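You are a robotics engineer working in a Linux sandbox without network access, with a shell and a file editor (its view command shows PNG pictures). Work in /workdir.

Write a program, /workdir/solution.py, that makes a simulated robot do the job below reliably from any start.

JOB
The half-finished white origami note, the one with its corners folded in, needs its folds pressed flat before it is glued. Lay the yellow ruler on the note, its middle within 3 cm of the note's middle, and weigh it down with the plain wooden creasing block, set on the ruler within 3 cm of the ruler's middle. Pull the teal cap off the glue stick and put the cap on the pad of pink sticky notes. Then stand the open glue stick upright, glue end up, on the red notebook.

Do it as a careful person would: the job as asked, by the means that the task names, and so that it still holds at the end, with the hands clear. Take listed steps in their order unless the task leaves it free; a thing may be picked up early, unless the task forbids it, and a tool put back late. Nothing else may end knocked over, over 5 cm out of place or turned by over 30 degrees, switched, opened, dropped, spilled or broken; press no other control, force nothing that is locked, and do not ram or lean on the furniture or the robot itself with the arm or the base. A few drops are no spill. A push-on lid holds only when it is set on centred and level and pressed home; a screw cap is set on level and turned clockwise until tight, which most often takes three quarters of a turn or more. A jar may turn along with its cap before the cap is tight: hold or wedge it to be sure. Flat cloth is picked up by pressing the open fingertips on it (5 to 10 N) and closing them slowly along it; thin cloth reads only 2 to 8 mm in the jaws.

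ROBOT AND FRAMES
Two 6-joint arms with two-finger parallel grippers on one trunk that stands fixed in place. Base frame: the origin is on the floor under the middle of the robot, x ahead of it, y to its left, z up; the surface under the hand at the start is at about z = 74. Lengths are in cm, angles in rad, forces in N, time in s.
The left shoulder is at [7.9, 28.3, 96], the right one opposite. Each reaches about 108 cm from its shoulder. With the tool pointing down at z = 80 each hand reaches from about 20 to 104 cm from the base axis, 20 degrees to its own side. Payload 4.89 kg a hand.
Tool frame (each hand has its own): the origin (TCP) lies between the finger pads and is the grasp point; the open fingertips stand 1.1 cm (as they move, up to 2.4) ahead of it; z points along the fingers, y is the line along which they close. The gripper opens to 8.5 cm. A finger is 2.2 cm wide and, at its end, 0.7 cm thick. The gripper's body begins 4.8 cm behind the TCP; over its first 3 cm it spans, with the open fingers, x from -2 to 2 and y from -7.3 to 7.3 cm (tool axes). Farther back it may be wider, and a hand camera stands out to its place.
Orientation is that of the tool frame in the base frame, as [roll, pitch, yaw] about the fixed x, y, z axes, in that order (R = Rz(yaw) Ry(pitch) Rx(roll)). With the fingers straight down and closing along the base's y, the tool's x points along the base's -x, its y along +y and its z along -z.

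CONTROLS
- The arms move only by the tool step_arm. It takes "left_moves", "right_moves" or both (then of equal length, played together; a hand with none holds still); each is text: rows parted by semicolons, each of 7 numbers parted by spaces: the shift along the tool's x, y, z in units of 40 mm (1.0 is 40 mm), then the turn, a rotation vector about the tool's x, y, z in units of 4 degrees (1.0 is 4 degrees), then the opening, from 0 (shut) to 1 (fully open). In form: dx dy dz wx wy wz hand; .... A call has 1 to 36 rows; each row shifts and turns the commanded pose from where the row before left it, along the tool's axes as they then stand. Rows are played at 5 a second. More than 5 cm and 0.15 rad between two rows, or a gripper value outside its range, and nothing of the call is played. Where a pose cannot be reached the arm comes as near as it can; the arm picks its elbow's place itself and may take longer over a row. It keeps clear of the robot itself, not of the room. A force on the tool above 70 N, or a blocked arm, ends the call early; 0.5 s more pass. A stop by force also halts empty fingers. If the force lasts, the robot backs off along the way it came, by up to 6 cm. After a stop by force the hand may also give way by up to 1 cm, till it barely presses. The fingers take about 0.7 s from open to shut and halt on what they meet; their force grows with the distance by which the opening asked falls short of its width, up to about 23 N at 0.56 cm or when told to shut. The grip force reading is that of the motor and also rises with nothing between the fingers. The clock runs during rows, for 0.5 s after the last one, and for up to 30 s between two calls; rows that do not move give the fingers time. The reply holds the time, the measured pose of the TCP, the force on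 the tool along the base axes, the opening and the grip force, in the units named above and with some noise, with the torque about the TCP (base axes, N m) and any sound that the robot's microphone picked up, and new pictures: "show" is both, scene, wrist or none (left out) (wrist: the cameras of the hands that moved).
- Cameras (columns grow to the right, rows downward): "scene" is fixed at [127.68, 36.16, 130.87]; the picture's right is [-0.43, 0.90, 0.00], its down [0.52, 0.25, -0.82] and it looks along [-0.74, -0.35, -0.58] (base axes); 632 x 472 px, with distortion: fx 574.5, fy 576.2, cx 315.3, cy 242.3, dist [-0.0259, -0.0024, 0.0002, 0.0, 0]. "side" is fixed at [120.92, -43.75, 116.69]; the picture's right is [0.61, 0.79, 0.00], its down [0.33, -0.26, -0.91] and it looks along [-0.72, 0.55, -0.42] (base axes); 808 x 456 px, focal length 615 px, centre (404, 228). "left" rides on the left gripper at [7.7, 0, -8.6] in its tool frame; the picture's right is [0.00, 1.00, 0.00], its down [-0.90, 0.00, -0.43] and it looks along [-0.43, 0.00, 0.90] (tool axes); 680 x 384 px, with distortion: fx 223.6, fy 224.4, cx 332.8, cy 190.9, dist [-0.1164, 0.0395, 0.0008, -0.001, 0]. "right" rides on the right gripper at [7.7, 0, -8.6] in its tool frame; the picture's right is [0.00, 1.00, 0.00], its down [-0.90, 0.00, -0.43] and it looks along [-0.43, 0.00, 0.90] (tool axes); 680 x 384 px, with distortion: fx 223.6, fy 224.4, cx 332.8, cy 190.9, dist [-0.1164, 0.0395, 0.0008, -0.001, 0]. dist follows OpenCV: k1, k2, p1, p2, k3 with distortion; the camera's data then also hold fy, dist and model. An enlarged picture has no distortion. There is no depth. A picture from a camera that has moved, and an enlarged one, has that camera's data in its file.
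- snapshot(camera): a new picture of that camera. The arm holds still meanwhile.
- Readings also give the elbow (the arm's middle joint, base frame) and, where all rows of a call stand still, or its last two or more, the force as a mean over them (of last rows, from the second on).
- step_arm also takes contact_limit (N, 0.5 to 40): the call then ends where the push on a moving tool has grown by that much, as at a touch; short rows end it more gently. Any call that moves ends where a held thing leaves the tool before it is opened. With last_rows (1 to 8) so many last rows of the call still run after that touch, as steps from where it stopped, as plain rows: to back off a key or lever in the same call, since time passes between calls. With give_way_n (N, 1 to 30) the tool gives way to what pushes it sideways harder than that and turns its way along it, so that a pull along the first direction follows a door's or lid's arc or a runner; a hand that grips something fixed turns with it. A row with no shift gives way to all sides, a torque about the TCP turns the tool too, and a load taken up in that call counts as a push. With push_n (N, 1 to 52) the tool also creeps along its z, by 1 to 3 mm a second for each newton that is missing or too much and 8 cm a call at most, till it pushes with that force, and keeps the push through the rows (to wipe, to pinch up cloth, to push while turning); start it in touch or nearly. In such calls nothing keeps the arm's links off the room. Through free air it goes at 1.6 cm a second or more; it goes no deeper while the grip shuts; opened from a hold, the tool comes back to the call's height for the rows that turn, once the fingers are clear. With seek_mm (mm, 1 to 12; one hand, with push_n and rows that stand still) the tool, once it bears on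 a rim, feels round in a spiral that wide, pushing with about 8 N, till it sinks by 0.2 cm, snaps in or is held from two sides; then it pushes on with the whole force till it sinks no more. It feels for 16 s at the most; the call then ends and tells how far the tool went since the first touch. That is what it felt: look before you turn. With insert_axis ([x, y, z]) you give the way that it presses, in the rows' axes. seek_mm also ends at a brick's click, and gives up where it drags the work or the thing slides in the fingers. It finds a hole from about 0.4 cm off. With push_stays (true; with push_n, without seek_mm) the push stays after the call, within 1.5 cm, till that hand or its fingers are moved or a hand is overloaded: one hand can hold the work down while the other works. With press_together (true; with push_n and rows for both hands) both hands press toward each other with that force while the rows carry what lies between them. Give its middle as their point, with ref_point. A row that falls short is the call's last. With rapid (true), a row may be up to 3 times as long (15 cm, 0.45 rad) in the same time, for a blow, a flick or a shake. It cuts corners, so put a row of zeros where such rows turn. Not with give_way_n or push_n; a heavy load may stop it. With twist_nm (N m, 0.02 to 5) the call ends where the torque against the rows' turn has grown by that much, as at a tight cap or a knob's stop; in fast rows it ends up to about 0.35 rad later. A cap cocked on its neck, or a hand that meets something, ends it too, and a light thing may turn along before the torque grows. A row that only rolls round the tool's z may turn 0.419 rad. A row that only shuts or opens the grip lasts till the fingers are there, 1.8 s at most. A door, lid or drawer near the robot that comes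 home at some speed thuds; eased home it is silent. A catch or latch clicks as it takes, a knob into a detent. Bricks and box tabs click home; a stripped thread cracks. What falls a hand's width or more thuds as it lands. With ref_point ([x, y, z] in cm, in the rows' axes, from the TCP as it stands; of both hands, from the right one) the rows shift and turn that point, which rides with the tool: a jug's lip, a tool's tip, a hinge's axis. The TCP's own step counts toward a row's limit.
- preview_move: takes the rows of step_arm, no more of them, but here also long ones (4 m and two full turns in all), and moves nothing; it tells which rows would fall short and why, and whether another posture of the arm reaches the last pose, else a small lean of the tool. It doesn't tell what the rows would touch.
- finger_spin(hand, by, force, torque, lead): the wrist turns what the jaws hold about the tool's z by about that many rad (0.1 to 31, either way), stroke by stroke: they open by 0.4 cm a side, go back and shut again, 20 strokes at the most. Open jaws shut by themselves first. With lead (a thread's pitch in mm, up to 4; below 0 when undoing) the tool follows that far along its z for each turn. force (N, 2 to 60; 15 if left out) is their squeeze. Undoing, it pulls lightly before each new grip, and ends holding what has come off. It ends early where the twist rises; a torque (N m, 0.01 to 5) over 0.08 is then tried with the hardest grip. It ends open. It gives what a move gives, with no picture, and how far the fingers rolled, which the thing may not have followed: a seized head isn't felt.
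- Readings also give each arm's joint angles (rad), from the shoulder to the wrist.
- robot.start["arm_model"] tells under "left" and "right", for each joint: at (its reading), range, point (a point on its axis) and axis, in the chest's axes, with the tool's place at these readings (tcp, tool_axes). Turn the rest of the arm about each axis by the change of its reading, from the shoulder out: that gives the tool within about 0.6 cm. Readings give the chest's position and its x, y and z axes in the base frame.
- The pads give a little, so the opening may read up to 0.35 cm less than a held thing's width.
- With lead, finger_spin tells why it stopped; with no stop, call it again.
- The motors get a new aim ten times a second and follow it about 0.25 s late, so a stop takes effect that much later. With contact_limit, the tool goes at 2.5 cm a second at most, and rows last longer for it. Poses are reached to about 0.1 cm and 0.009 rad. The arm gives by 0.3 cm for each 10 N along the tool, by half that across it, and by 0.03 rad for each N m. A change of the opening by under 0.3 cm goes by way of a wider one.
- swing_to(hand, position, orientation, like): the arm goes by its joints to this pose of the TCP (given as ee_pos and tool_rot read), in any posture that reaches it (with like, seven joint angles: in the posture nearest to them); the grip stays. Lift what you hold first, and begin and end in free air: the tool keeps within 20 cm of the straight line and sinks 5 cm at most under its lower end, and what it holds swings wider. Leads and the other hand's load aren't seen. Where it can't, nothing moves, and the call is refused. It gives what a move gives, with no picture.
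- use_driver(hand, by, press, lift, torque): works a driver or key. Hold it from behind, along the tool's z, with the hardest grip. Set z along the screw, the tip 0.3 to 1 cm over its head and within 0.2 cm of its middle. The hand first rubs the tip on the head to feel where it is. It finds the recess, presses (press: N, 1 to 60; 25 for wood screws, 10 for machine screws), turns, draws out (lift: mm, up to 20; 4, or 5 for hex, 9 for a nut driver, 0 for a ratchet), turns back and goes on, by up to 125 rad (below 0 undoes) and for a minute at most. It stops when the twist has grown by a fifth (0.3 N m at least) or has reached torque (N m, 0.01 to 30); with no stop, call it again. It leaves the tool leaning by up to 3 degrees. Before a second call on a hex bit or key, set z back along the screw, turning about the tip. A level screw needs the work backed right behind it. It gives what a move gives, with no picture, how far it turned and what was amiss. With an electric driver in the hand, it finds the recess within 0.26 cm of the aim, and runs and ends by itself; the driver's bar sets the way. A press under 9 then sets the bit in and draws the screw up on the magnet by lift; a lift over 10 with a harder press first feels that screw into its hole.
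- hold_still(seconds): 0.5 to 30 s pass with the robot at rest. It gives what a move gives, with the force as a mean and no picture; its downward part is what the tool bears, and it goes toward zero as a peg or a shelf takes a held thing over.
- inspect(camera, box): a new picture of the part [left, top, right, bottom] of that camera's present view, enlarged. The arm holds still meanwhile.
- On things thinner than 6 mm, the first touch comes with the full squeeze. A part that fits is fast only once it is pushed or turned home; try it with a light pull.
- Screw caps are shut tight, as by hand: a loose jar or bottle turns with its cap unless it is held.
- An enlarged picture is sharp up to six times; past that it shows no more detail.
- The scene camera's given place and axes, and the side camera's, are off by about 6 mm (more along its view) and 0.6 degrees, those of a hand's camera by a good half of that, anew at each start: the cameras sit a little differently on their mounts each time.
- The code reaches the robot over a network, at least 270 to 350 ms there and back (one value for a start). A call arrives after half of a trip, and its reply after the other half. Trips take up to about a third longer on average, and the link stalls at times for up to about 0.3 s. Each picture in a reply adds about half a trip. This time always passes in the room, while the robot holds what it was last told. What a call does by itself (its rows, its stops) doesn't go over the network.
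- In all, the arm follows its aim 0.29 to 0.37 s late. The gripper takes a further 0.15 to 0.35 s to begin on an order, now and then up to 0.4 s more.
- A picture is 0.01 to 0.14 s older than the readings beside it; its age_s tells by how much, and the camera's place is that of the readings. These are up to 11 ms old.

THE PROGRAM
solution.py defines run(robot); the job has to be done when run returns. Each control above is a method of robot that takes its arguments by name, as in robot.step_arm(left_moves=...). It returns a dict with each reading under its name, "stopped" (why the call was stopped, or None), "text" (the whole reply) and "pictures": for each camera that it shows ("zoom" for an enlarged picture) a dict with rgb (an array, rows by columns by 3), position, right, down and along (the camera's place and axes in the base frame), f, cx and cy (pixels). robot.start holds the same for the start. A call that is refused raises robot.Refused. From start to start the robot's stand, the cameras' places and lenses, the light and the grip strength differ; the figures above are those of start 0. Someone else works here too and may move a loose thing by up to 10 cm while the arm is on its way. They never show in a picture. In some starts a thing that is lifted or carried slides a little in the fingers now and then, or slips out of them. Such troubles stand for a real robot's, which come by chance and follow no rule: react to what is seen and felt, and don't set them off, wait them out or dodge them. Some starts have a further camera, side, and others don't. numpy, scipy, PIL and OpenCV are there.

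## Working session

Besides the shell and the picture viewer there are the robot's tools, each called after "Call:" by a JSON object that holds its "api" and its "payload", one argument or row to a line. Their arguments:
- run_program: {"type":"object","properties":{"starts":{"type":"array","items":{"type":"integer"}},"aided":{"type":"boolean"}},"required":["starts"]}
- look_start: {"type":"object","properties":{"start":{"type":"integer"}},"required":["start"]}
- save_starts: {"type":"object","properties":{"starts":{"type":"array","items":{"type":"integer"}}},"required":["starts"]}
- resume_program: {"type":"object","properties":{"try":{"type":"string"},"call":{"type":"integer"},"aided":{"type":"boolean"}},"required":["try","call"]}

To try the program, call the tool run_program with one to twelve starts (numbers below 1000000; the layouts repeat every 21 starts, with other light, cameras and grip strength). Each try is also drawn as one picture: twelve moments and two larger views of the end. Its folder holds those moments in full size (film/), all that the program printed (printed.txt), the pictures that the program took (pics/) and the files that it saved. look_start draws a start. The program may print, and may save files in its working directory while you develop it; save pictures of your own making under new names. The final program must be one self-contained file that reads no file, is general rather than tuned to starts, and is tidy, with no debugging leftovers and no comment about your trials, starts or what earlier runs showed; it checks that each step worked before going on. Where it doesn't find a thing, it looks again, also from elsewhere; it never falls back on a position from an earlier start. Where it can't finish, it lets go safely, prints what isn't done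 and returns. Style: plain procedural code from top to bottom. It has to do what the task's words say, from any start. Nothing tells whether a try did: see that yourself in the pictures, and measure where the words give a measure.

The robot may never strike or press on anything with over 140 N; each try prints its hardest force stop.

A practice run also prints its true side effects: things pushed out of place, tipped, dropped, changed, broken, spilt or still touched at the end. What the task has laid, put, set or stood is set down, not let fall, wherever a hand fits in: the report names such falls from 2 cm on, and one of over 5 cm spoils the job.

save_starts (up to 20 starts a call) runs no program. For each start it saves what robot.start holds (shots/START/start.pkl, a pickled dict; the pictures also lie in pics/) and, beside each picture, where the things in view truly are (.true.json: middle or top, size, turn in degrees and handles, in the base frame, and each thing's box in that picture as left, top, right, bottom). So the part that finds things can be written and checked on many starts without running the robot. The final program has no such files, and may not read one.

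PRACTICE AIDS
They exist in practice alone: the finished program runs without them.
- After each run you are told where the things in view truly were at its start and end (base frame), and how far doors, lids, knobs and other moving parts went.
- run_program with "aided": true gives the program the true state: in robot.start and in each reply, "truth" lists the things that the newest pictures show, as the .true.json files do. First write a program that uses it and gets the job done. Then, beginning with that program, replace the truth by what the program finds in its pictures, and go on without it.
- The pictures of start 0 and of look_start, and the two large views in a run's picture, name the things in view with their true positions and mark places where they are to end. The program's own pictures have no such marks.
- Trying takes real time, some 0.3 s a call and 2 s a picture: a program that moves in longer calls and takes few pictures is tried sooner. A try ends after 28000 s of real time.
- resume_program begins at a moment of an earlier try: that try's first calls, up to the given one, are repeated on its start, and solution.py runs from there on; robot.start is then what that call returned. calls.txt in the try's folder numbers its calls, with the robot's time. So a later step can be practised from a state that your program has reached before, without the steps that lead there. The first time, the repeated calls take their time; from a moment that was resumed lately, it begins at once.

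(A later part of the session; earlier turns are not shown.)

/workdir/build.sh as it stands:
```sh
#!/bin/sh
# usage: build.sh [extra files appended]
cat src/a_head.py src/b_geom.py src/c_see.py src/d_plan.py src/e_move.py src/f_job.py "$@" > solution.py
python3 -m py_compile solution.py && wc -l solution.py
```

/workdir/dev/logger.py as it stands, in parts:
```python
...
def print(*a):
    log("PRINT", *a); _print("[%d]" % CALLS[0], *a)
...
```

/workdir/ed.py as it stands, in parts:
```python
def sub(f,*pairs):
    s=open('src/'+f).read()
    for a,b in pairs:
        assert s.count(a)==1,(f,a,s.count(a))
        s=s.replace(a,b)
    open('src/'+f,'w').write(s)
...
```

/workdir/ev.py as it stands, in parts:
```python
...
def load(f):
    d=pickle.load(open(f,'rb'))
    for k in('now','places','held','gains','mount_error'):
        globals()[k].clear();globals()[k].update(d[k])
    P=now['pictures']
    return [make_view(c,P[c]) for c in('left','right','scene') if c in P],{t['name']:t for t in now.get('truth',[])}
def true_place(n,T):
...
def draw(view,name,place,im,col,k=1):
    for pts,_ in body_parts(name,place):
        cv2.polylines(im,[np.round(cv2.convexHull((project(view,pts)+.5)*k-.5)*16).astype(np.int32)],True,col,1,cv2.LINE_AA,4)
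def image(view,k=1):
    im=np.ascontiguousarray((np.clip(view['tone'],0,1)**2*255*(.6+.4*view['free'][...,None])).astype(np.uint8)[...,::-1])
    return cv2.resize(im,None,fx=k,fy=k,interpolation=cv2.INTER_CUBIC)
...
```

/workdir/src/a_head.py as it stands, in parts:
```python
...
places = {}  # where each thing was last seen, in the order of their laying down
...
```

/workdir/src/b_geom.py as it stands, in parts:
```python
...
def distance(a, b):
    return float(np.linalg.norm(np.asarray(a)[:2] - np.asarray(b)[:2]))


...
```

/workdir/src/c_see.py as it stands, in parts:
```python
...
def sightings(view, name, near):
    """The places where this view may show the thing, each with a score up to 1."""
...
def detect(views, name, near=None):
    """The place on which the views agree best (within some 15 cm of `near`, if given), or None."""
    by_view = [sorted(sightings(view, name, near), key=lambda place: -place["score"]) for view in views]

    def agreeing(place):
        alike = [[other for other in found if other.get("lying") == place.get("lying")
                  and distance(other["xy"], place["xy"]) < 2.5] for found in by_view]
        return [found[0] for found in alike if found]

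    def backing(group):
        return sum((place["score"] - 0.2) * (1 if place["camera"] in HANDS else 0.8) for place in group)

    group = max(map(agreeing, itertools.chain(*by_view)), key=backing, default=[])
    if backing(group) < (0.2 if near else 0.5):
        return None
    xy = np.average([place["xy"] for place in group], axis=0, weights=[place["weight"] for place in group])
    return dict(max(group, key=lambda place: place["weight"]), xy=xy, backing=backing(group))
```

```bash
cd /workdir && cat src/d_plan* src/e_move*
```

```text
# ---------------------------------------------------------------- planning

def reachable(hand, pose, spare=0.7):
    """Whether the arm gets to this pose, and `spare` farther out."""
    model = now["arm_model"][hand]
    joints, goal = np.array(model["at"], float), pose[:3] + spare * heading(EASY_YAW[hand])
    for _ in range(80):
        tcp, axes, points, spins = arm_chain(hand, joints)
        miss = np.append(goal - tcp, 30 * Rotation.from_matrix(tool_axes(*pose[3:]) @ axes.T).as_rotvec())
        if np.linalg.norm(miss) < 0.1:
            return abs(pose[3]) < 170
        slopes = np.vstack([np.cross(spins, tcp - points).T, 30 * spins.T]) * (np.ptp(model["range"], axis=1) > 0)
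        change = np.linalg.solve(slopes.T @ slopes + np.eye(len(joints)), slopes.T @ miss)
        joints = np.clip(joints + change * 0.3 / max(0.3, np.abs(change).max()), *np.transpose(model["range"]))
    return False


def hand_cloud(hand, width):
    """Points all over the hand and what it holds, in tool axes."""
    parts = gripper_parts(width) + wrist_parts() + held.get(hand, {}).get("parts", [])
    points = np.vstack([np.linspace(a, b, int(np.linalg.norm(a - b)) + 2)
                        for part in parts for a, b in itertools.combinations(part, 2)])
    return points[np.unique(np.round(points / 0.5), axis=0, return_index=True)[1]]


def obstacles(hand, ignore=()):
    """Face planes of the things on the desk and of the other hand."""
    other = HANDS[hand == "left"]
    parts = gripper_parts(now[other + "_grip_width"]) + wrist_parts() + held.get(other, {}).get("parts", [])
    bodies = [in_base(stance(other), part) for part in parts]
    for name in set(places) - set(ignore) - {thing["name"] for thing in held.values()}:
        body = np.vstack([points for points, _ in body_parts(name, places[name])])
        bodies.append(np.vstack([body, body + FLAP_HEIGHT * UP]) if name == "note" else body)
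    return [ConvexHull(body).equations for body in bodies]


def clearance(cloud, poses, bodies):
    """Least distance of the cloud from the bodies over these poses."""
    points = np.vstack([in_base(pose, cloud) for pose in poses])
    return min((points @ planes[:, :3].T + planes[:, 3]).max(1).min() for planes in bodies)


def best_way(hand, ways, width, ignore=(), spare=0.7):
    """Of (cost, pose) pairs, the cheapest within reach, counting lack of room as a cost; or None."""
    cloud, bodies = hand_cloud(hand, width), obstacles(hand, ignore)
    best = None
    for cost, pose in sorted(ways, key=lambda way: way[0]):
        if best and cost >= best[0]:
            break
        cost += 8 * max(0, 0.7 - clearance(cloud, [backed(pose, length) for length in (0, 2, 5)], bodies))
        if (not best or cost < best[0]) and reachable(hand, pose, spare):
            best = cost, pose
    return best


def jaw_for(name):
    return 5.6 if name == "ruler" else 7.0


def cap_grip(foot, left_yaw):
    """The right hand's pose on the cap of a standing stick, facing the left hand that holds the stick."""
    return pose_for(foot + CAP_GRIP_HEIGHT * UP, left_yaw + 180, 38, 1.2 * UP)


def best_grip(hand, name):
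    """The best (cost, pose) at which this hand can close on a thing, or None."""
    place = places[name]
    base, along = at(place["xy"], place["z"]), heading(place["yaw"])
    lengthwise = (place["yaw"], place["yaw"] + 180)
    # Each way: cost, point on the thing, yaw, tilt, and how far ahead of the TCP that point lies.
    if name == "ruler":
        slant = np.degrees(np.arctan(place["slope"]))
        ways = [(abs(shift) / 3, base + shift * (along + place["slope"] * UP), yaw, tilt, 2.3)
                for shift in range(-12, 13, 3) for yaw, tilt in zip(lengthwise, (slant, -slant))]
    elif name == "block":
        ways = [(tilt / 10, base + (0.35 + tilt / 55) * UP, yaw, tilt, 2.3) for tilt in (0, 20, 35) for yaw in lengthwise]
    elif not place["lying"] and name == "capped stick":
        ways = [(abs(yaw + 90) / 30 if reachable("right", cap_grip(base, yaw), spare=2) else 5,
                 base + 2.5 * UP, yaw, 45, 1.15) for yaw in range(-120, 31, 15)]
    elif not place["lying"]:
        height, tilt = (2.0, 38) if name == "cap" else (2.5, 45)
        ways = [(0, base + height * UP, EASY_YAW[hand] + turn, tilt, 1.15) for turn in range(-90, 91, 15)]
    elif name == "cap":
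        ways = [(turn % 180 / 90, base + RADIUS * UP, place["yaw"] + turn, 38, 1.8) for turn in range(0, 360, 90)]
    else:
        point = foot_and_axis(name, place)[0] + 3.5 * along
        ways = [(0, point, place["yaw"], -45, 1.92)]
        ways += [(6 + tilt / 20, point, yaw, tilt, 1.92) for tilt in (0, 25, 45) for yaw in lengthwise]
    ways = [(cost + abs(wrap(yaw) - EASY_YAW[hand]) / 100, pose_for(point, yaw, tilt, depth * UP))
            for cost, point, yaw, tilt, depth in ways]
    ways = [(cost + sum(2 for failed in failed_grips if np.abs(failed - pose).max() < 3), pose) for cost, pose in ways]
    return best_way(hand, ways, jaw_for(name), ignore=[name, "note"])


def ways_onto(hand, target):
    """Poses, with their costs, at which the held thing stands on a flat thing."""
    thing, place = held[hand], places[target]
    top = at(place["xy"], place["z"] + FLAT[target]["height"])
    if thing["name"] in FLAT:
        yaws = [wrap(place["yaw"] - thing["turn"] + half) for half in (0, 180)]
        ways = [(abs(yaw - stance(hand)[3]) / 40, top, yaw) for yaw in yaws]
    else:
        room = FLAT[target]["outline"][:, 1].max() - 2
        ways = [(shift, top - shift * heading(EASY_YAW[hand]), EASY_YAW[hand] + turn)
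                for shift in (0, room / 2, room) for turn in range(-90, 91, 15)]
    return [(cost + abs(wrap(yaw) - EASY_YAW[hand]) / 100, pose_for(point, yaw, thing["tilt"], thing["base"]))
            for cost, point, yaw in ways]


def ways_onto_desk(hand, yaws):
    """Poses, with their costs, at which the held thing stands on bare desk among the flat things."""
    thing = held[hand]
    area = cv2.convexHull(np.vstack([footprint(name, places[name]) for name in FLAT]))
    ways = []
    for spot in itertools.product(np.arange(66.0, 85, 2), np.arange(-12.0, 13, 2)):
        room = -max(depth_inside(name, spot) for name in FLAT)
        if room > 2.5 and cv2.pointPolygonTest(area, spot, False) > 0:
            cost = distance(spot, places[thing["name"]]["xy"]) / 10 + max(0, 6 - room) / 2
            ways += [(cost + abs(wrap(yaw) - stance(hand)[3]) / 200,
                      pose_for(at(spot, DESK_Z), yaw, thing["tilt"], thing["base"])) for yaw in yaws]
    return ways


# ---------------------------------------------------------------- moving

def play(robot, hand, rows, **options):
    """Play rows on one arm. Tells whether they ended at a touch."""
    text = "; ".join(" ".join(f"{value:.4f}" for value in row) for row in rows)
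    now.update(robot.step_arm(**{hand + "_moves": text}, **options))
    stopped = now["stopped"] or ""
    slipped = "left the tool" in stopped
    if held.get(hand, {}).get("width") and (slipped or now[hand + "_grip_width"] < held[hand]["width"] - 0.7):
        raise Trouble(f"the {held[hand]['name']} slipped from the fingers")
    touched = "as much as was asked" in stopped
    if stopped and not slipped and not touched:
        raise Trouble(f"the {hand} arm was stopped: {stopped}")
    return touched


def rows_to(hand, pose, step):
    """Rows that lead straight to a pose, at most `step` long and 6 degrees each."""
    start, (tcp, axes) = stance(hand), hand_pose(hand)
    askew = Rotation.from_matrix(tool_axes(*start[3:]).T @ axes).as_rotvec()
    angle = np.linalg.norm(pose[3:] - start[3:]) + np.degrees(np.linalg.norm(askew))
    count = int(max(np.linalg.norm(pose[:3] - tcp) / step, angle / min(6, 3 * step))) + 1
    rows = []
    for share in np.arange(1, count + 1) / count:
        point = start + share * (pose - start)
        next_axes = tool_axes(*point[3:]) @ Rotation.from_rotvec((1 - share) * askew).as_matrix()
        turn = np.degrees(Rotation.from_matrix(axes.T @ next_axes).as_rotvec())
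        rows.append([*(point[:3] - tcp) @ axes / 4, *turn / 4, opening[hand] / FULL_OPENING])
        tcp, axes = point[:3], next_axes
    return rows


def move(robot, hand, pose, step=4.0, touch=None, within=0.2):
    """Go straight to a pose, or till the push has grown by `touch` newtons. Tells whether it touched."""
    options = dict(contact_limit=touch) if touch else {}
    for _ in range(4):
        miss = pose - stance(hand)
        if np.linalg.norm(miss[:3]) < within and np.linalg.norm(miss[3:]) < 1:
            break
        if play(robot, hand, rows_to(hand, pose, step)[:36], **options):
            return True
    return False


def travel(robot, hand, pose, within=0.3):
    """Go to a pose, over the top of everything unless it is close by."""
    pose, start = np.array(pose, float), stance(hand)
    if distance(start, pose) > 8 or np.abs(pose - start)[3:].max() > 20:
        for waypoint in (start, pose):
            move(robot, hand, at_height(waypoint, max(waypoint[2], TRAVEL_Z)), within=3)
    move(robot, hand, pose, within=within)


def set_jaws(robot, hand, *widths):
    """Take the fingers through these openings, one after the other."""
    opening[hand] = widths[-1]
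    play(robot, hand, [[0] * 6 + [width / FULL_OPENING] for width in (*widths, widths[-1])])


def look(robot, *hands):
    """Fresh views from these hands and from the scene camera."""
    still = {hand + "_moves": f"0 0 0 0 0 0 {opening[hand] / FULL_OPENING:.4f}" for hand in hands}
    now.update(robot.step_arm(**still, show="both"))
    return [make_view(camera, now["pictures"][camera]) for camera in (*hands, "scene")]


def change_between(name, before, after):
    """How much two sightings of a thing differ in what matters for gripping it."""
    if before.get("lying") != after.get("lying"):
        return np.inf
    period = FLAT[name]["period"] if name in FLAT else 360
    turn = abs(wrap(before["yaw"] - after["yaw"], period)) if before.get("lying", True) else 0
    shift = turned(after["xy"] - before["xy"], -after["yaw"]) * [0.5 if name == "ruler" else 1, 1]
    return max(np.linalg.norm(shift), turn / 10)


def make_room(robot, hand):
    other = HANDS[hand == "left"]
    travel(robot, other, PARKED[other], within=3)


def note_hold(hand, name, place):
    """Note how a thing sits in the fingers, which have squared it and drawn it to their middle."""
    pose = stance(hand)
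    axes = tool_axes(*pose[3:])
    turn = 90 * round((place["yaw"] - pose[3]) / 90)
    place.update(xy=place["xy"] - (place["xy"] - pose[:2]) @ axes[:2, 1] * axes[:2, 1], yaw=pose[3] + turn)
    held[hand] = dict(name=name, width=now[hand + "_grip_width"], turn=turn,
                      tilt=0 if name == "ruler" else round(pose[4]),
                      base=(at(place["xy"], place["z"]) - pose[:3]) @ axes,
                      parts=[(points - pose[:3]) @ axes for points, _ in body_parts(name, place)])


def close_on(robot, hand, name, place):
    """Shut the fingers gently on a thing."""
    set_jaws(robot, hand, 4.2, 3.6, 3.0, 2.4, 0)
    if not 1.8 < now[hand + "_grip_width"] < 3.9:
        raise Trouble(f"the fingers missed the {name}")
    note_hold(hand, name, place)


def aim_at(robot, hand, name):
    """Close in on a thing till two looks agree on its place. Gives the pose at which to grip it."""
    stand_off, steady = FAR_LOOK, False
    for _ in range(8):
        way = best_grip(hand, name)
        if way is None:
            raise Trouble(f"the {name} is out of reach")
        travel(robot, hand, backed(way[1], stand_off), within=0.2 if steady else 0.4)
        if steady:
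            return way[1]
        seen = detect(look(robot, hand), name, places[name])
        if seen is None:
            break
        change, places[name] = change_between(name, places[name], seen), seen
        steady = stand_off == CLOSE_LOOK and change < 0.8 and seen["camera"] == hand
        stand_off = FAR_LOOK if change > 2 else CLOSE_LOOK
        if change > 2:
            move(robot, hand, backed(way[1], FAR_LOOK), within=1)
    failed_grips.append(way[1])
    raise Trouble(f"no steady sight of the {name}")


def take(robot, hand, name):
    """Grip a thing, after a last look that it is still between the fingers."""
    make_room(robot, hand)
    set_jaws(robot, hand, jaw_for(name))
    pose = aim_at(robot, hand, name)
    places[name]["camera"] = None
    failed_grips.append(pose)
    if move(robot, hand, backed(pose, 1.0 if name == "ruler" else 0), step=1.0, touch=5):
        raise Trouble(f"the fingers met something beside the {name}")
    if name == "ruler":
        # The fingertips come forward as they shut: feel for the surface and leave room for that.
        move(robot, hand, backed(pose, -1.5), step=0.2, touch=3)
        move(robot, hand, backed(stance(hand), tip_reach(3.4) - tip_reach(opening[hand])), within=0.1)
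    seen = detect(look(robot, hand), name, places[name])
    if seen and seen["backing"] > 0.35 and 2 < distance(seen["xy"], places[name]["xy"]):
        places[name] = seen
        raise Trouble(f"the {name} has been moved")
    close_on(robot, hand, name, places[name])
    failed_grips.pop()
    taken_up.add(name)


def carry(robot, hand, way):
    """Bring the held thing over a (cost, pose), as low as there is room for."""
    name = held[hand]["name"]
    if way is None:
        raise Trouble(f"there is no place within reach for the {name}")
    start, goal = stance(hand), way[1]
    cloud, bodies = hand_cloud(hand, held[hand]["width"]), obstacles(hand)
    level = max(goal[2] + 2.2, min(start[2] + 1.5, goal[2] + 3.5))
    while level < TRAVEL_Z and clearance(
            cloud, np.linspace(at_height(start, level), at_height(goal, level), 20), bodies) < 0.8:
        level += 0.5
    move(robot, hand, at_height(start, level), step=0.7, within=0.4)
    move(robot, hand, at_height(goal, level), step=1.5)


def lower(robot, hand):
    """Lower the hand till what it holds bears on something."""
    if not move(robot, hand, shifted(stance(hand), -12 * UP), step=0.25, touch=3):
        raise Trouble("there is no surface under the hand")


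def release(robot, hand):
    """Open the fingers a little and draw them straight back."""
    thing, width = held.pop(hand, None), now[hand + "_grip_width"]
    if thing and thing["name"] in places:
        base = in_base(stance(hand), thing["base"])
        place = dict(places.pop(thing["name"]), xy=base[:2], yaw=stance(hand)[3] + thing["turn"], camera=None)
        places[thing["name"]] = settled(thing["name"], place)
    if width > 0.2 and opening[hand] < width - 0.2:
        # Opening wide on paper would drag it along.
        gaps = (0.6,) if thing and thing["name"] == "ruler" else (0.6, 1.2, 2.0)
        set_jaws(robot, hand, *[min(width + gap, FULL_OPENING) for gap in gaps])
    if stance(hand)[2] < TRAVEL_Z - 5:
        move(robot, hand, backed(stance(hand), 9), step=1.2, within=1)


def set_down(robot, hand):
    lower(robot, hand)
    taken_up.discard(held[hand]["name"])
    release(robot, hand)


def put(robot, hand, target):
    """Carry the held thing to a flat thing, follow that if it has been moved, and set it down there."""
    for _ in range(4):
        carry(robot, hand, best_way(hand, ways_onto(hand, target), held[hand]["width"] + 2, [target, "note"]))
        seen = detect(look(robot, hand), target, places[target])
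        if seen is None:
            break
        leeway = 1.3 if seen["camera"] == hand and target != "notebook" else 2.8
        if distance(seen["xy"], places[target]["xy"]) < leeway:
            break
        places[target] = seen
    set_down(robot, hand)


def put_aside(robot, hand, yaws):
    """Set the held thing down on bare desk where both hands reach it, with the hand at one of these yaws."""
    carry(robot, hand, best_way(hand, ways_onto_desk(hand, yaws), jaw_for(held[hand]["name"]), spare=3))
    set_down(robot, hand)


def lower_if_laden(robot, hand):
    if opening[hand] == 0:
        set_jaws(robot, hand, 0, 0)
        if now[hand + "_grip_width"] > 0.2:
            lower(robot, hand)


def let_go(robot):
    """After a trouble: set down whatever is still in the fingers and back away from it."""
    for hand in HANDS:
        if hand in held:
            held[hand]["width"] = 0
        for action in (lower_if_laden, release):
            try:
                action(robot, hand)
            except (Trouble, robot.Refused) as trouble:
                print(f"While letting go: {trouble}")
```

```bash
cd /workdir && cat src/f_job* && cat dev/logger.py && cat ed.py reg.py && ls dev runs
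```

```text
# ---------------------------------------------------------------- the job

def stick_name():
    return "open stick" if "open stick" in places else "capped stick"


def note_cap_off(xy):
    """From here on the glue stick is two things."""
    places["open stick"] = places.pop("capped stick")
    places["cap"] = dict(xy=np.array(xy[:2]), yaw=0.0, z=DESK_Z, lying=False, camera=None)
    taken_up.add("cap")


def calibrate_cameras(robot):
    start = {hand: make_view(hand, robot.start["pictures"][hand]) for hand in HANDS}
    make_view("scene", robot.start["pictures"]["scene"])
    for hand in HANDS:
        travel(robot, hand, VIEWPOINTS[0][hand], within=3)
    for view in look(robot, *HANDS)[:2]:
        calibrate(view["camera"], [start[view["camera"]], view])


def survey(robot):
    """Look over the desk, from one viewpoint after another, till every thing has been seen."""
    missing = [*FLAT, stick_name()] + ["cap"] * ("cap" in places)
    for viewpoint in VIEWPOINTS:
        for hand in HANDS:
            opening[hand] = FULL_OPENING
            travel(robot, hand, viewpoint[hand], within=3)
        views = look(robot, *HANDS)
        for name in list(missing):
            near = places.get(name)
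            seen = detect(views, name, near) or near and detect(views, name)
            if name == "capped stick" and near and near.get("pulled"):
                bare = detect(views, "open stick", near)
                if bare and (not seen or bare["backing"] > seen["backing"]):
                    places[name] = bare
                    note_cap_off(bare["xy"])
                    return survey(robot)
            if seen:
                places[name] = seen
                missing.remove(name)
        if not missing:
            return
    if any(name not in places or places[name]["camera"] is None for name in missing):
        raise Trouble("not in sight: " + ", ".join(missing))


def rests_on(name, target):
    """Whether a thing was set down on its target and has been seen sitting well there."""
    place = places.get(name)
    if not place or not place["camera"] or name in taken_up or target not in laid_before(name):
        return False
    if name in FLAT:
        return distance(place["xy"], places[target]["xy"]) < 2.2 and depth_inside(target, place["xy"]) > 0.6
    return depth_inside(target, place["xy"]) > 1.0 and (name == "cap" or not place["lying"])


def stand_stick_up(robot):
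    """Stand a fallen glue stick on the desk or, where no hand can, lay it so that one can."""
    name = stick_name()
    hand = min(HANDS, key=lambda hand: (best_grip(hand, name) or [np.inf])[0])
    take(robot, hand, name)
    thing, pose = held[hand], stance(hand)
    if thing["tilt"] < 0:
        thing.update(tilt=thing["tilt"] + 90,
                     base=(foot_and_axis(name, places[name])[0] - pose[:3]) @ tool_axes(*pose[3:]))
        put_aside(robot, hand, [EASY_YAW[hand] + turn for turn in (-45, 0, 45)])
    else:
        put_aside(robot, hand, [-90, 90])


def pull_cap(robot, foot, pose):
    """While the left hand holds the stick on the desk, the right one pulls the cap straight up."""
    set_jaws(robot, "right", 5.0)
    travel(robot, "right", backed(pose, 9))
    if move(robot, "right", pose, step=1.0, touch=5):
        raise Trouble("the fingers met something beside the cap")
    places["capped stick"]["pulled"] = True
    close_on(robot, "right", "cap", dict(xy=foot[:2], yaw=0.0, z=foot[2] + ROUND["capped stick"][-1][0], lying=False))
    if move(robot, "right", shifted(stance("right"), 3.8 * UP), step=0.4, touch=35, within=0.5):
        raise Trouble("the cap doesn't come off")
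    if now["left_grip_width"] < 1.8:
        raise Trouble("the stick came up with its cap")
    note_cap_off(foot)
    held["left"]["name"] = "open stick"
    move(robot, "right", shifted(stance("right"), -7 * heading(pose[3])), step=1.5, within=1)


def lay_ruler(robot):
    if "ruler" in laid_before("block") and depth_inside("ruler", places["block"]["xy"]) > -1:
        take(robot, "right", "block")
        put_aside(robot, "right", [0, 45, 90])
    else:
        take(robot, "right", "ruler")
        put(robot, "right", "note")


def set_block(robot):
    take(robot, "right", "block")
    put(robot, "right", "ruler")


def put_cap_on_pad(robot):
    if "cap" in places:
        take(robot, "right", "cap")
        put(robot, "right", "pad")
    elif places["capped stick"]["lying"]:
        stand_stick_up(robot)
    else:
        take(robot, "left", "capped stick")
        foot = in_base(stance("left"), held["left"]["base"])
        pose = cap_grip(foot, stance("left")[3])
        if reachable("right", pose):
            pull_cap(robot, foot, pose)
            put(robot, "right", "pad")
            release(robot, "left")
        else:
            put_aside(robot, "left", [-90, -60])


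def stand_stick_on_notebook(robot):
    if places["open stick"]["lying"]:
        stand_stick_up(robot)
    else:
        take(robot, "left", "open stick")
        put(robot, "left", "notebook")


STEPS = [
    ("ruler", "note", lay_ruler),
    ("block", "ruler", set_block),
    ("cap", "pad", put_cap_on_pad),
    ("open stick", "notebook", stand_stick_on_notebook),
]
ROUNDS = 24


def run(robot):
    for table in (now, places, held, taken_up, failed_grips, gains, mount_error):
        table.clear()
    now.update(robot.start)
    opening.update({hand: FULL_OPENING for hand in HANDS})
    for rounds_left in range(ROUNDS, -1, -1):
        try:
            if not mount_error:
                calibrate_cameras(robot)
            survey(robot)
            undone = [action for name, target, action in STEPS if not rests_on(name, target)]
            if not undone or not rounds_left:
                break
            undone[0](robot)
        except (Trouble, robot.Refused) as trouble:
            print(f"Trouble: {trouble}")
            let_go(robot)
    undone = [f"the {name} is not on the {target}" for name, target, _ in STEPS if not rests_on(name, target)]
    print("Not done: " + "; ".join(undone) if undone else "All done.")


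# ---- development logging (not part of the final program)
import pickle, copy, time, traceback
np.set_printoptions(precision=2, suppress=True, linewidth=200)
LOG = open("log.txt", "w")
TRUE = {}
TNAME = {'ruler': 'ruler', 'note': 'folded note', 'block': 'creasing block', 'pad': 'sticky notes', 'notebook': 'notebook',
         'capped stick': 'glue stick', 'open stick': 'glue stick', 'cap': 'glue stick cap'}
CALLS = [0]
def log(*a):
    LOG.write(" ".join(map(str, a)) + "\n"); LOG.flush()
_print = print
def print(*a):
    log("PRINT", *a); _print("[%d]" % CALLS[0], *a)
class Proxy:
    def __init__(self, robot):
        self.r = robot; self.start = robot.start; self.Refused = robot.Refused
    def step_arm(self, **k):
        r = self.r.step_arm(**k); CALLS[0] += 1
        if "show" in k:
            TRUE.clear(); TRUE.update({t["name"]: t for t in r.get("truth", [])})
        hs = [h for h in HANDS if h + "_moves" in k]
        keep = dict(now); now.update(r)
        log("  %d t%.1f" % (CALLS[0], r["time"]), *["%s%d %s w%.2f F%s" % (h[0].upper(), k[h + "_moves"].count(";") + 1, stance(h), r[h + "_grip_width"], r[h + "_force"]) for h in hs],
            k.get("show", ""), k.get("contact_limit", ""), (r["stopped"] or "")[:70], *[l for l in r["text"].split("\n") if "sound" in l or "short" in l or "heard" in l])
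        if "show" in k:
            pickle.dump(dict(now={a: b for a, b in now.items() if a != "text"}, places=places, held=held, gains=gains, mount_error=mount_error),
                        open("look%03d.pkl" % CALLS[0], "wb"))
        now.clear(); now.update(keep)
        return r
    def __getattr__(self, n):
        return getattr(self.r, n)
_detect = detect
def detect(views, name, near=None):
    t0 = time.process_time(); p = _detect(views, name, near); t = TRUE.get(TNAME[name])
    tr = ""
    if t:
        c = np.array(t["centre"], float)
        if name == "note" and "corners" in t:
            k = np.array(t["corners"]); c[:2] += .53 * heading(bearing(k[1] - k[0]) + 90)[:2]
        tr = "TRUE %s yaw %s tilt %s" % (c, t.get("yaw"), t.get("tilt")) + (" err %.2f" % distance(c, p["xy"]) if p else "")
    log("DET", CALLS[0], name, "near" if near else "glob", p and "%s z%.1f yaw %.0f %s %s s%.2f b%.2f" % (p["xy"], p["z"], p["yaw"], "LYING" if p.get("lying") else "", p["camera"], p["score"], p["backing"]), tr, "%.1fs" % (time.process_time() - t0))
    return p
def _wrap(n):
    f = globals()[n]
    def g(*a, **k):
        log("CALL", n, *[x for x in a[1:]]); return f(*a, **k)
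    globals()[n] = g
for _n in ("take", "carry", "lower", "release", "survey", "pull_cap", "stand_stick_up", "let_go"):
    _wrap(_n)
_run = run
def run(robot):
    try:
        _run(Proxy(robot))
    except Exception:
        log(traceback.format_exc()); raise
def sub(f,*pairs):
    s=open('src/'+f).read()
    for a,b in pairs:
        assert s.count(a)==1,(f,a,s.count(a))
        s=s.replace(a,b)
    open('src/'+f,'w').write(s)
def between(f,a,b,new):
    s=open('src/'+f).read();i=s.index(a);j=s.index(b,i) if b else len(s)
    open('src/'+f,'w').write(s[:i]+new+s[j:])
"""re-run the logged detections; usage: reg.py glob [names]"""
from ev import *
import re,multiprocessing as mp
def job(a):
    f,names=a
    V,T=load(f);out=[]
    for n,mode in names:
        if len(sys.argv)>2 and n not in sys.argv[2].split(','): continue
        tp=true_place(n,T)
        p=detect(V,n,places.get(n) if mode=='near' else None)
        if tp is None: continue
        out.append((f,n,'survey' if len(V)==3 else 'carry' if held else 'close',p,tp))
    return out
if __name__=='__main__':
    jobs={}
    for run in sorted(glob.glob(sys.argv[1])):
        for m in re.finditer(r'^DET (\d+) (.*?) (near|glob)',open(run+'/log.txt').read(),re.M):
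            jobs.setdefault('%s/look%03d.pkl'%(run,int(m[1])),[]).append((m[2],m[3]))
    cv2.setNumThreads(1)
    R=sum(mp.Pool(2).map(job,jobs.items(),1),[])
    G={}
    for f,n,k,p,tp in R:
        e=distance(p['xy'],tp['xy']) if p else np.nan
        G.setdefault((n,k),[]).append((e,p['backing'] if p else np.nan))
        if not e<1.0 or p.get('lying')!=tp.get('lying'): print(f[5:-4],n,k,p and ('%s %.2f %s s%.2f b%.2f %s'%(p['xy']-tp['xy'],e,p['camera'],p['score'],p['backing'],p.get('lying',''))))
    for k,v in sorted(G.items()):
        v=np.array(v);print(k,len(v),'err med %.2f max %.2f  backing min %.2f med %.2f'%(np.nanmedian(v[:,0]),np.nanmax(v[:,0]),np.nanmin(v[:,1]),np.nanmedian(v[:,1])))
dev:
base.py
clear.py
e1.py
e2.py
e3.py
logger.py

runs:
002_start0
003_start0
004_start1
004_start12
004_start14
004_start18
004_start2
004_start9
005_start1
005_start14
005_start3
006_start10
006_start11
006_start13
006_start15
006_start16
006_start17
006_start19
006_start4
006_start5
006_start6
006_start7
006_start8
```

```bash
cd /workdir && cat > /tmp/e.py <<'EOF'
import sys; sys.path.insert(0,'/workdir')
from ed import *
sub('c_see.py',('''    group = max(map(agreeing, itertools.chain(*by_view)), key=backing, default=[])
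''','''    def likelihood(group):
        return backing(group) + (0.08 if near and distance(group[0]["xy"], near["xy"]) < 2.5 else 0)

    group = max(map(agreeing, itertools.chain(*by_view)), key=likelihood, default=[])
'''))
EOF
python3 /tmp/e.py && ./build.sh dev/logger.py && cat ev.py && nproc && time OMP_NUM_THREADS=1 timeout 550 python3 reg.py 'runs/006_start[58]' ruler | tail -40
```

```text
1093 solution.py
import sys,time,pickle,glob
exec(''.join(open('src/%s.py'%f).read() for f in 'a_head b_geom c_see d_plan e_move f_job'.split()))
np.set_printoptions(precision=2,suppress=True,linewidth=170)
TNAME={'ruler':'ruler','note':'folded note','block':'creasing block','pad':'sticky notes','notebook':'notebook','capped stick':'glue stick','open stick':'glue stick','cap':'glue stick cap'}
def load(f):
    d=pickle.load(open(f,'rb'))
    for k in('now','places','held','gains','mount_error'):
        globals()[k].clear();globals()[k].update(d[k])
    P=now['pictures']
    return [make_view(c,P[c]) for c in('left','right','scene') if c in P],{t['name']:t for t in now.get('truth',[])}
def true_place(n,T):
    t=T.get(TNAME[n])
    if t is None: return None
    if n=='note':
        c=np.array(t['corners']);yaw=bearing(c[1]-c[0])
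        return dict(xy=np.array(t['centre'][:2])+.53*heading(yaw+90)[:2],yaw=yaw,z=74.0)
    z=t['foot_top_z'][0] if 'foot_top_z' in t else 74.0
    p=dict(xy=np.array(t['centre'][:2],float),yaw=t['yaw']+(90 if n=='notebook' else 0),z=z)
    if n in ROUND:p['lying']=45<t['tilt']<135
    return p
def draw(view,name,place,im,col,k=1):
    for pts,_ in body_parts(name,place):
        cv2.polylines(im,[np.round(cv2.convexHull((project(view,pts)+.5)*k-.5)*16).astype(np.int32)],True,col,1,cv2.LINE_AA,4)
def image(view,k=1):
    im=np.ascontiguousarray((np.clip(view['tone'],0,1)**2*255*(.6+.4*view['free'][...,None])).astype(np.uint8)[...,::-1])
    return cv2.resize(im,None,fx=k,fy=k,interpolation=cv2.INTER_CUBIC)
def crop(view,point,half,im,k=1,size=300):
    c=(project(view,point)*k).astype(int);h=int(half*k)
    out=cv2.getRectSubPix(im,(2*h,2*h),(float(c[0]),float(c[1])))
    return cv2.resize(out,(size,size),interpolation=cv2.INTER_AREA)
2
006_start5/look263 ruler close [-8.56 14.56] 16.89 scene s0.67 b0.37 
006_start5/look272 ruler close [-8.94 15.24] 17.67 scene s0.66 b0.37 
006_start5/look280 ruler close [-8.94 15.22] 17.65 scene s0.67 b0.37 
006_start5/look289 ruler close [-8.22 13.95] 16.19 scene s0.69 b0.40 
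006_start5/look339 ruler close [-7.72 13.07] 15.18 scene s0.74 b0.43 
006_start5/look356 ruler close [-8.99 15.07] 17.54 scene s0.66 b0.37 
006_start5/look364 ruler close [-8.95 15.25] 17.68 scene s0.66 b0.37 
006_start5/look442 ruler close [-8.75 14.7 ] 17.11 scene s0.67 b0.38 
006_start5/look472 ruler close [-7.59 12.87] 14.95 scene s0.74 b0.43 
006_start5/look480 ruler close [-9.07 15.45] 17.92 scene s0.66 b0.37 
006_start5/look493 ruler close [-8.94 15.2 ] 17.64 scene s0.68 b0.38 
006_start5/look501 ruler close [-8.95 15.25] 17.68 scene s0.66 b0.37 
006_start5/look531 ruler close [-8.95 15.23] 17.66 scene s0.65 b0.36 
006_start5/look539 ruler close [-8.1  13.73] 15.94 scene s0.69 b0.39 
006_start5/look547 ruler close [-8.95 15.24] 17.67 scene s0.66 b0.37 
006_start5/look555 ruler close [-8.89 14.95] 17.40 scene s0.67 b0.38 
006_start5/look568 ruler close [-9.07 15.44] 17.91 scene s0.67 b0.37 
006_start5/look576 ruler close [-7.96 13.51] 15.68 scene s0.70 b0.40 
006_start5/look592 ruler close [-8.96 15.22] 17.67 scene s0.66 b0.37 
006_start8/look038 ruler close [-0.66  1.89] 2.00 right s0.82 b1.15 
006_start8/look067 ruler close [-1.09  2.95] 3.14 right s0.57 b0.87 
006_start8/look117 ruler close [-0.95  2.3 ] 2.48 right s0.55 b0.74 
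006_start8/look156 ruler close [ 0.84 -1.59] 1.79 right s0.47 b0.74 
006_start8/look160 ruler close [ 0.87 -1.67] 1.89 right s0.71 b0.99 
006_start8/look162 ruler close [ 0.54 -0.94] 1.09 right s0.73 b1.01 
006_start8/look217 ruler close [ 0.74 -1.39] 1.57 right s0.53 b0.80 
006_start8/look269 ruler close [ 0.73 -1.38] 1.56 right s0.54 b0.81 
006_start8/look271 ruler close [ 0.62 -1.27] 1.42 right s0.77 b1.05 
006_start8/look273 ruler close [-0.78  1.94] 2.09 right s0.54 b0.81 
006_start8/look292 ruler close [-1.22  2.76] 3.02 right s0.54 b0.70 
006_start8/look300 ruler close [-1.42  3.18] 3.48 right s0.55 b0.74 
006_start8/look369 ruler close [-1.13  2.76] 2.98 right s0.52 b0.71 
006_start8/look384 ruler close [-2.06  4.65] 5.09 right s0.45 b0.63 
006_start8/look388 ruler close [ 0.88 -1.71] 1.92 right s0.71 b0.99 
006_start8/look389 ruler close [ 0.81 -1.55] 1.75 right s0.72 b0.99 
006_start8/look415 ruler close [ 0.76 -1.34] 1.54 right s0.52 b0.79 
006_start8/look419 ruler close [ 0.79 -1.73] 1.90 right s0.75 b1.02 
006_start8/look421 ruler close [-1.37  3.18] 3.46 right s0.50 b0.69 
('ruler', 'close') 240 err med 0.26 max 18.78  backing min 0.35 med 0.69
('ruler', 'survey') 34 err med 0.26 max 9.17  backing min 0.38 med 1.32
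real	6m40.762s
user	12m49.498s
sys	0m12.324s
```

```bash
cd /workdir && head -75 runs/006_start5/log.txt | cut -c1-170; cat > /tmp/t.py <<'EOF'
import os,sys; os.chdir('/workdir'); sys.path.insert(0,'.')
from ev import *
ims=[]
for n in (32,40,49):
    V,T=load('runs/006_start5/look%03d.pkl'%n)
    tp=true_place('ruler',T)
    p=detect(V,'ruler',places['ruler'])
    print(n,'true',tp['xy'],'near',places['ruler']['xy'],'det',p and (p['xy'],p['score'],p['camera']))
    for v in V:
        print('   ',v['camera'],[(s['xy'],round(s['score'],2)) for s in sightings(v,'ruler',places['ruler'])])
    row=[]
    for v in V:
        im=image(v); draw(v,'ruler',tp,im,(0,255,0))
        if p: draw(v,'ruler',p,im,(0,0,255))
        row.append(cv2.resize(im,(int(im.shape[1]*400/im.shape[0]),400)))
    ims.append(np.hstack(row))
cv2.imwrite('v.png',np.vstack(ims))
EOF
python3 /tmp/t.py
```

```text
  1 t2.6 L6 [ 74.02  26.25 101.67   0.02  -0.06] w8.51 F[-0.6, 0.6, 0.3]   
  2 t4.7 R5 [ 79.87 -11.94 101.89   0.02  -0.11] w8.52 F[0.2, 0.1, -0.4]   
  3 t5.9 L1 [ 73.95  26.24 101.71   0.02   0.  ] w8.51 F[0.9, -0.2, 0.5] R1 [ 79.88 -11.95 101.86   0.02  -0.  ] w8.52 F[0.2, 0.0, -0.3] both  
CALL survey
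  4 t8.6 L1 [ 73.95  26.24 101.71   0.02   0.  ] w8.51 F[-0.3, 0.9, -0.2] R1 [ 79.88 -11.95 101.86   0.02  -0.  ] w8.52 F[-0.2, -0.1, -0.6] both  
DET 4 note glob [ 81.38 -17.23] z74.0 yaw 120  right s0.95 b1.99 TRUE [ 81.64 -17.27  74.4 ] yaw None tilt None err 0.26 15.5s
DET 4 notebook glob [86.75 22.96] z74.0 yaw 2  left s0.87 b1.71 TRUE [87.  23.  74.6] yaw -90.0 tilt 0 err 0.26 6.5s
DET 4 pad glob [99.99 -8.15] z74.0 yaw -0  right s0.85 b1.84 TRUE [100.   -8.   74.5] yaw -90.0 tilt 0 err 0.15 1.7s
DET 4 ruler glob [65.38 23.8 ] z74.0 yaw 90  left s0.91 b1.43 TRUE [65.5 23.9 74.1] yaw -90.0 tilt 0 err 0.16 8.3s
DET 4 block glob [79.91  6.96] z74.0 yaw 90  right s0.71 b0.98 TRUE [80.   7.  75.2] yaw -90.0 tilt 0 err 0.09 3.1s
DET 4 capped stick glob [92.65  4.79] z74.0 yaw 6  right s0.56 b0.76 TRUE [93.   5.  78.5] yaw -90.0 tilt 0 err 0.41 3.8s
CALL take right ruler
  5 t41.5 L7 [ 60.09  47.57 102.5    0.02   0.11] w8.51 F[-0.3, -0.7, -0.1]   
  6 t43.4 R2 [ 79.91 -11.98 101.81   0.02  -0.  ] w5.64 F[0.2, -1.1, 0.2]   
  7 t47.4 R15 [65.36 23.92 95.51 89.87 -0.  ] w5.64 F[0.2, 0.9, 0.2]   
  8 t48.8 R2 [65.45 23.78 91.11 89.82 -0.  ] w5.59 F[0.4, -0.1, 0.1]   
  9 t50.1 R1 [65.44 23.76 91.14 89.82 -0.  ] w5.63 F[0.5, 0.1, 0.2] both  
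DET 9 ruler near [65.64 23.58] z74.0 yaw 90  right s0.93 b1.26 TRUE [65.5 23.9 74.1] yaw -90.0 tilt 0 err 0.35 2.3s
  10 t54.4 R2 [65.92 23.54 85.22 89.82 -0.  ] w5.60 F[-0.2, 0.9, 0.4]   
  11 t55.6 R1 [65.91 23.54 85.23 89.82 -0.  ] w5.66 F[0.3, 0.8, -0.4] both  
DET 11 ruler near [65.64 23.37] z74.0 yaw 90  right s0.93 b1.29 TRUE [65.5 23.9 74.1] yaw -90.0 tilt 0 err 0.55 2.4s
  12 t59.8 R1 [65.52 23.29 85.32 89.3  -0.  ] w5.66 F[0.4, 0.0, 1.1]   
  13 t64.0 R9 [65.54 23.36 77.33 89.3  -0.  ] w5.60 F[0.3, -0.2, -0.7]  5 
  14 t66.7 R13 [65.54 23.38 75.96 89.3  -0.  ] w5.61 F[0.3, 0.4, 0.4]  3 stopped in row 10 (right hand): the force on the tool changed by as mu
  15 t68.0 R1 [65.53 23.39 76.27 89.3  -0.  ] w5.61 F[-0.4, -0.2, -0.1]   
  16 t71.2 R6 [65.54 23.37 76.33 89.82 -0.  ] w3.46 F[0.0, -0.2, -0.9]   
CALL carry right (np.float64(1.7622102224469782), array([ 81.39, -17.23,  76.53, 120.22,   0.  ]))
  17 t73.8 R5 [65.59 23.45 79.76 89.82  0.11] w3.46 F[0.0, 0.9, 0.9]   
  18 t80.9 R30 [ 81.25 -17.34  79.52 119.9    0.17] w3.46 F[0.7, 0.4, -0.2]   
  19 t82.1 R1 [ 81.32 -17.21  79.72 120.41   0.11] w3.46 F[0.2, -0.6, -0.3]   
  20 t83.4 R1 [ 81.32 -17.22  79.72 120.41   0.11] w3.46 F[0.5, -0.5, 0.0] both  
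DET 20 note near [ 81.22 -16.53] z74.0 yaw 120  right s0.60 b0.40 TRUE [ 81.64 -17.27  74.4 ] yaw None tilt None err 0.86 4.1s
CALL lower right
  21 t92.1 R36 [ 81.35 -17.25  76.43 120.41   0.11] w3.41 F[0.4, -0.3, 0.4]  3 stopped in row 16 (right hand): the force on the tool changed by as mu
CALL release right
  22 t93.8 R2 [ 81.35 -17.25  76.43 120.41   0.11] w3.99 F[0.0, -0.7, -0.2]   
  23 t96.3 R8 [ 81.16 -17.31  85.39 120.41   0.11] w3.99 F[-0.2, -0.7, 0.0]   
CALL survey
  24 t99.0 L7 [ 74.11  25.77 101.98   0.02  -0.06] w8.51 F[0.2, 0.5, -1.0]   
  25 t101.3 R3 [ 81.1  -17.41  95.02 120.41   0.17] w8.54 F[0.2, -0.3, -0.7]   
  26 t106.6 R21 [ 80.05 -11.78 101.91   0.09   0.29] w8.54 F[-0.5, -0.9, -0.1]   
  27 t107.8 L1 [ 74.12  25.77 101.98   0.02   0.  ] w8.51 F[0.2, -0.1, 0.1] R1 [ 80.06 -11.78 101.91   0.09   0.29] w8.54 F[0.5, 0.3, -0.5] both  
DET 27 note near [ 81.5  -17.32] z74.0 yaw 120  right s0.91 b1.69 TRUE [ 81.64 -17.27  74.1 ] yaw None tilt None err 0.15 6.2s
DET 27 notebook near [86.83 22.59] z74.0 yaw -0  left s0.86 b1.73 TRUE [87.  23.  74.6] yaw -90.0 tilt 0 err 0.45 2.2s
DET 27 pad near [99.97 -8.2 ] z74.0 yaw -1  right s0.88 b1.80 TRUE [100.   -8.   74.5] yaw -90.0 tilt 0 err 0.20 0.7s
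DET 27 ruler near [ 85.45 -24.61] z74.2 yaw 120  scene s0.75 b0.44 TRUE [ 85.6 -24.7  74.2] yaw -60.0 tilt 0 err 0.17 2.6s
DET 27 block near [79.89  6.92] z74.0 yaw 88  right s0.70 b0.94 TRUE [80.   7.  75.2] yaw -90.0 tilt 0 err 0.13 0.6s
DET 27 capped stick near [92.78  4.79] z74.0 yaw 4  right s0.60 b0.80 TRUE [93.   5.  78.5] yaw -90.0 tilt 0 err 0.30 1.7s
CALL take right ruler
  28 t125.0 L7 [ 59.82  48.39 102.34   0.02   0.11] w8.51 F[0.1, 1.0, -0.6]   
  29 t127.0 R2 [ 80.06 -11.78 101.91   0.09   0.29] w5.64 F[0.5, 0.1, 0.5]   
  30 t130.3 R11 [ 85.48 -24.59  95.18 -60.08  -0.4 ] w5.64 F[0.2, 0.4, -0.7]   
  31 t131.5 R1 [ 85.43 -24.61  91.54 -59.51   0.23] w5.64 F[1.4, -0.2, -0.2]   
  32 t132.8 R1 [ 85.42 -24.62  91.56 -59.62   0.17] w5.64 F[-0.5, -0.5, -0.1] both  
DET 32 ruler near [ 78.38 -11.78] z74.2 yaw 120  right s0.63 b0.43 TRUE [ 85.6 -24.7  74.2] yaw -60.0 tilt 0 err 14.80 2.0s
  33 t136.7 R1 [ 85.31 -24.77  94.84 -59.62   0.29] w5.64 F[-0.6, -0.4, 0.3]   
  34 t138.4 R4 [ 78.68 -11.77  94.62 -60.02  -0.17] w5.64 F[0.2, -0.5, -0.7]   
  35 t139.7 R1 [ 78.15 -11.72  91.51 -60.48   0.17] w5.64 F[0.1, 0.6, -0.6]   
  36 t140.8 R1 [ 78.16 -11.73  91.52 -60.48   0.17] w5.64 F[0.1, -0.5, 0.1] both  
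DET 36 ruler near [ 85.37 -24.45] z74.2 yaw 119  right s0.45 b0.69 TRUE [ 85.6 -24.7  74.2] yaw -60.0 tilt 0 err 0.35 2.3s
  37 t145.0 R1 [ 77.88 -11.64  94.97 -60.48   0.17] w5.64 F[0.5, 0.3, -0.1]   
  38 t146.8 R4 [ 85.41 -24.34  95.31 -61.    -0.29] w5.64 F[0.3, 0.0, 0.3]   
  39 t148.1 R1 [ 85.41 -24.33  91.49 -61.     0.23] w5.64 F[0.4, 0.7, 0.3]   
  40 t149.3 R1 [ 85.4  -24.34  91.52 -61.     0.23] w5.64 F[-0.6, 0.4, 0.1] both  
DET 40 ruler near [ 78.57 -12.04] z74.2 yaw 120  right s0.64 b0.44 TRUE [ 85.6 -24.7  74.2] yaw -60.0 tilt 0 err 14.48 1.9s
  41 t153.0 R1 [ 85.3  -24.6   94.8  -60.6    0.29] w5.64 F[-0.5, -0.4, 0.4]   
  42 t154.8 R4 [ 78.81 -12.2   95.04 -60.54  -0.  ] w5.64 F[0.0, -0.1, 0.6]   
  43 t156.0 R1 [ 78.48 -11.93  91.89 -60.54  -0.23] w5.64 F[-0.1, 0.4, -0.4]   
  44 t157.2 R1 [ 78.66 -12.09  91.49 -60.6   -0.11] w5.64 F[0.9, -0.5, 0.2]   
  45 t158.4 R1 [ 78.67 -12.07  91.48 -60.48  -0.06] w5.64 F[0.9, -0.2, 0.4] both  
DET 45 ruler near [ 85.31 -24.39] z74.2 yaw 120  scene s0.74 b0.44 TRUE [ 85.6 -24.7  74.2] yaw -60.0 tilt 0 err 0.43 2.1s
  46 t162.4 R1 [ 78.78 -11.93  95.2  -60.48  -0.06] w5.64 F[0.1, 0.3, 0.8]   
  47 t164.2 R4 [ 85.37 -24.36  94.71 -59.97   0.17] w5.64 F[0.3, -0.7, -0.4]   
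  48 t165.4 R1 [ 85.38 -24.43  91.58 -59.51  -0.11] w5.64 F[0.1, -0.8, -0.1]   
  49 t166.6 R1 [ 85.4  -24.42  91.59 -59.51  -0.  ] w5.64 F[0.3, -0.2, 0.1] both  
32 true [ 85.6 -24.7] near [ 85.45 -24.61] det (array([ 85.96, -25.16]), 0.5846453905105591, 'right')
    right [(array([ 78.38, -11.78]), 0.63), (array([ 86.66, -26.4 ]), 0.51), (array([ 85.96, -25.16]), 0.58)]
    scene []
40 true [ 85.6 -24.7] near [ 85.37 -24.45] det (array([ 85.63, -24.6 ]), 0.6384868025779724, 'right')
    right [(array([ 78.57, -12.04]), 0.64), (array([ 85.63, -24.6 ]), 0.64)]
    scene []
49 true [ 85.6 -24.7] near [ 85.31 -24.39] det (array([ 85.43, -24.29]), 0.6134568452835083, 'right')
    right [(array([76.96, -9.22]), 0.62), (array([ 85.78, -24.93]), 0.58), (array([ 85.43, -24.29]), 0.61)]
    scene []
```

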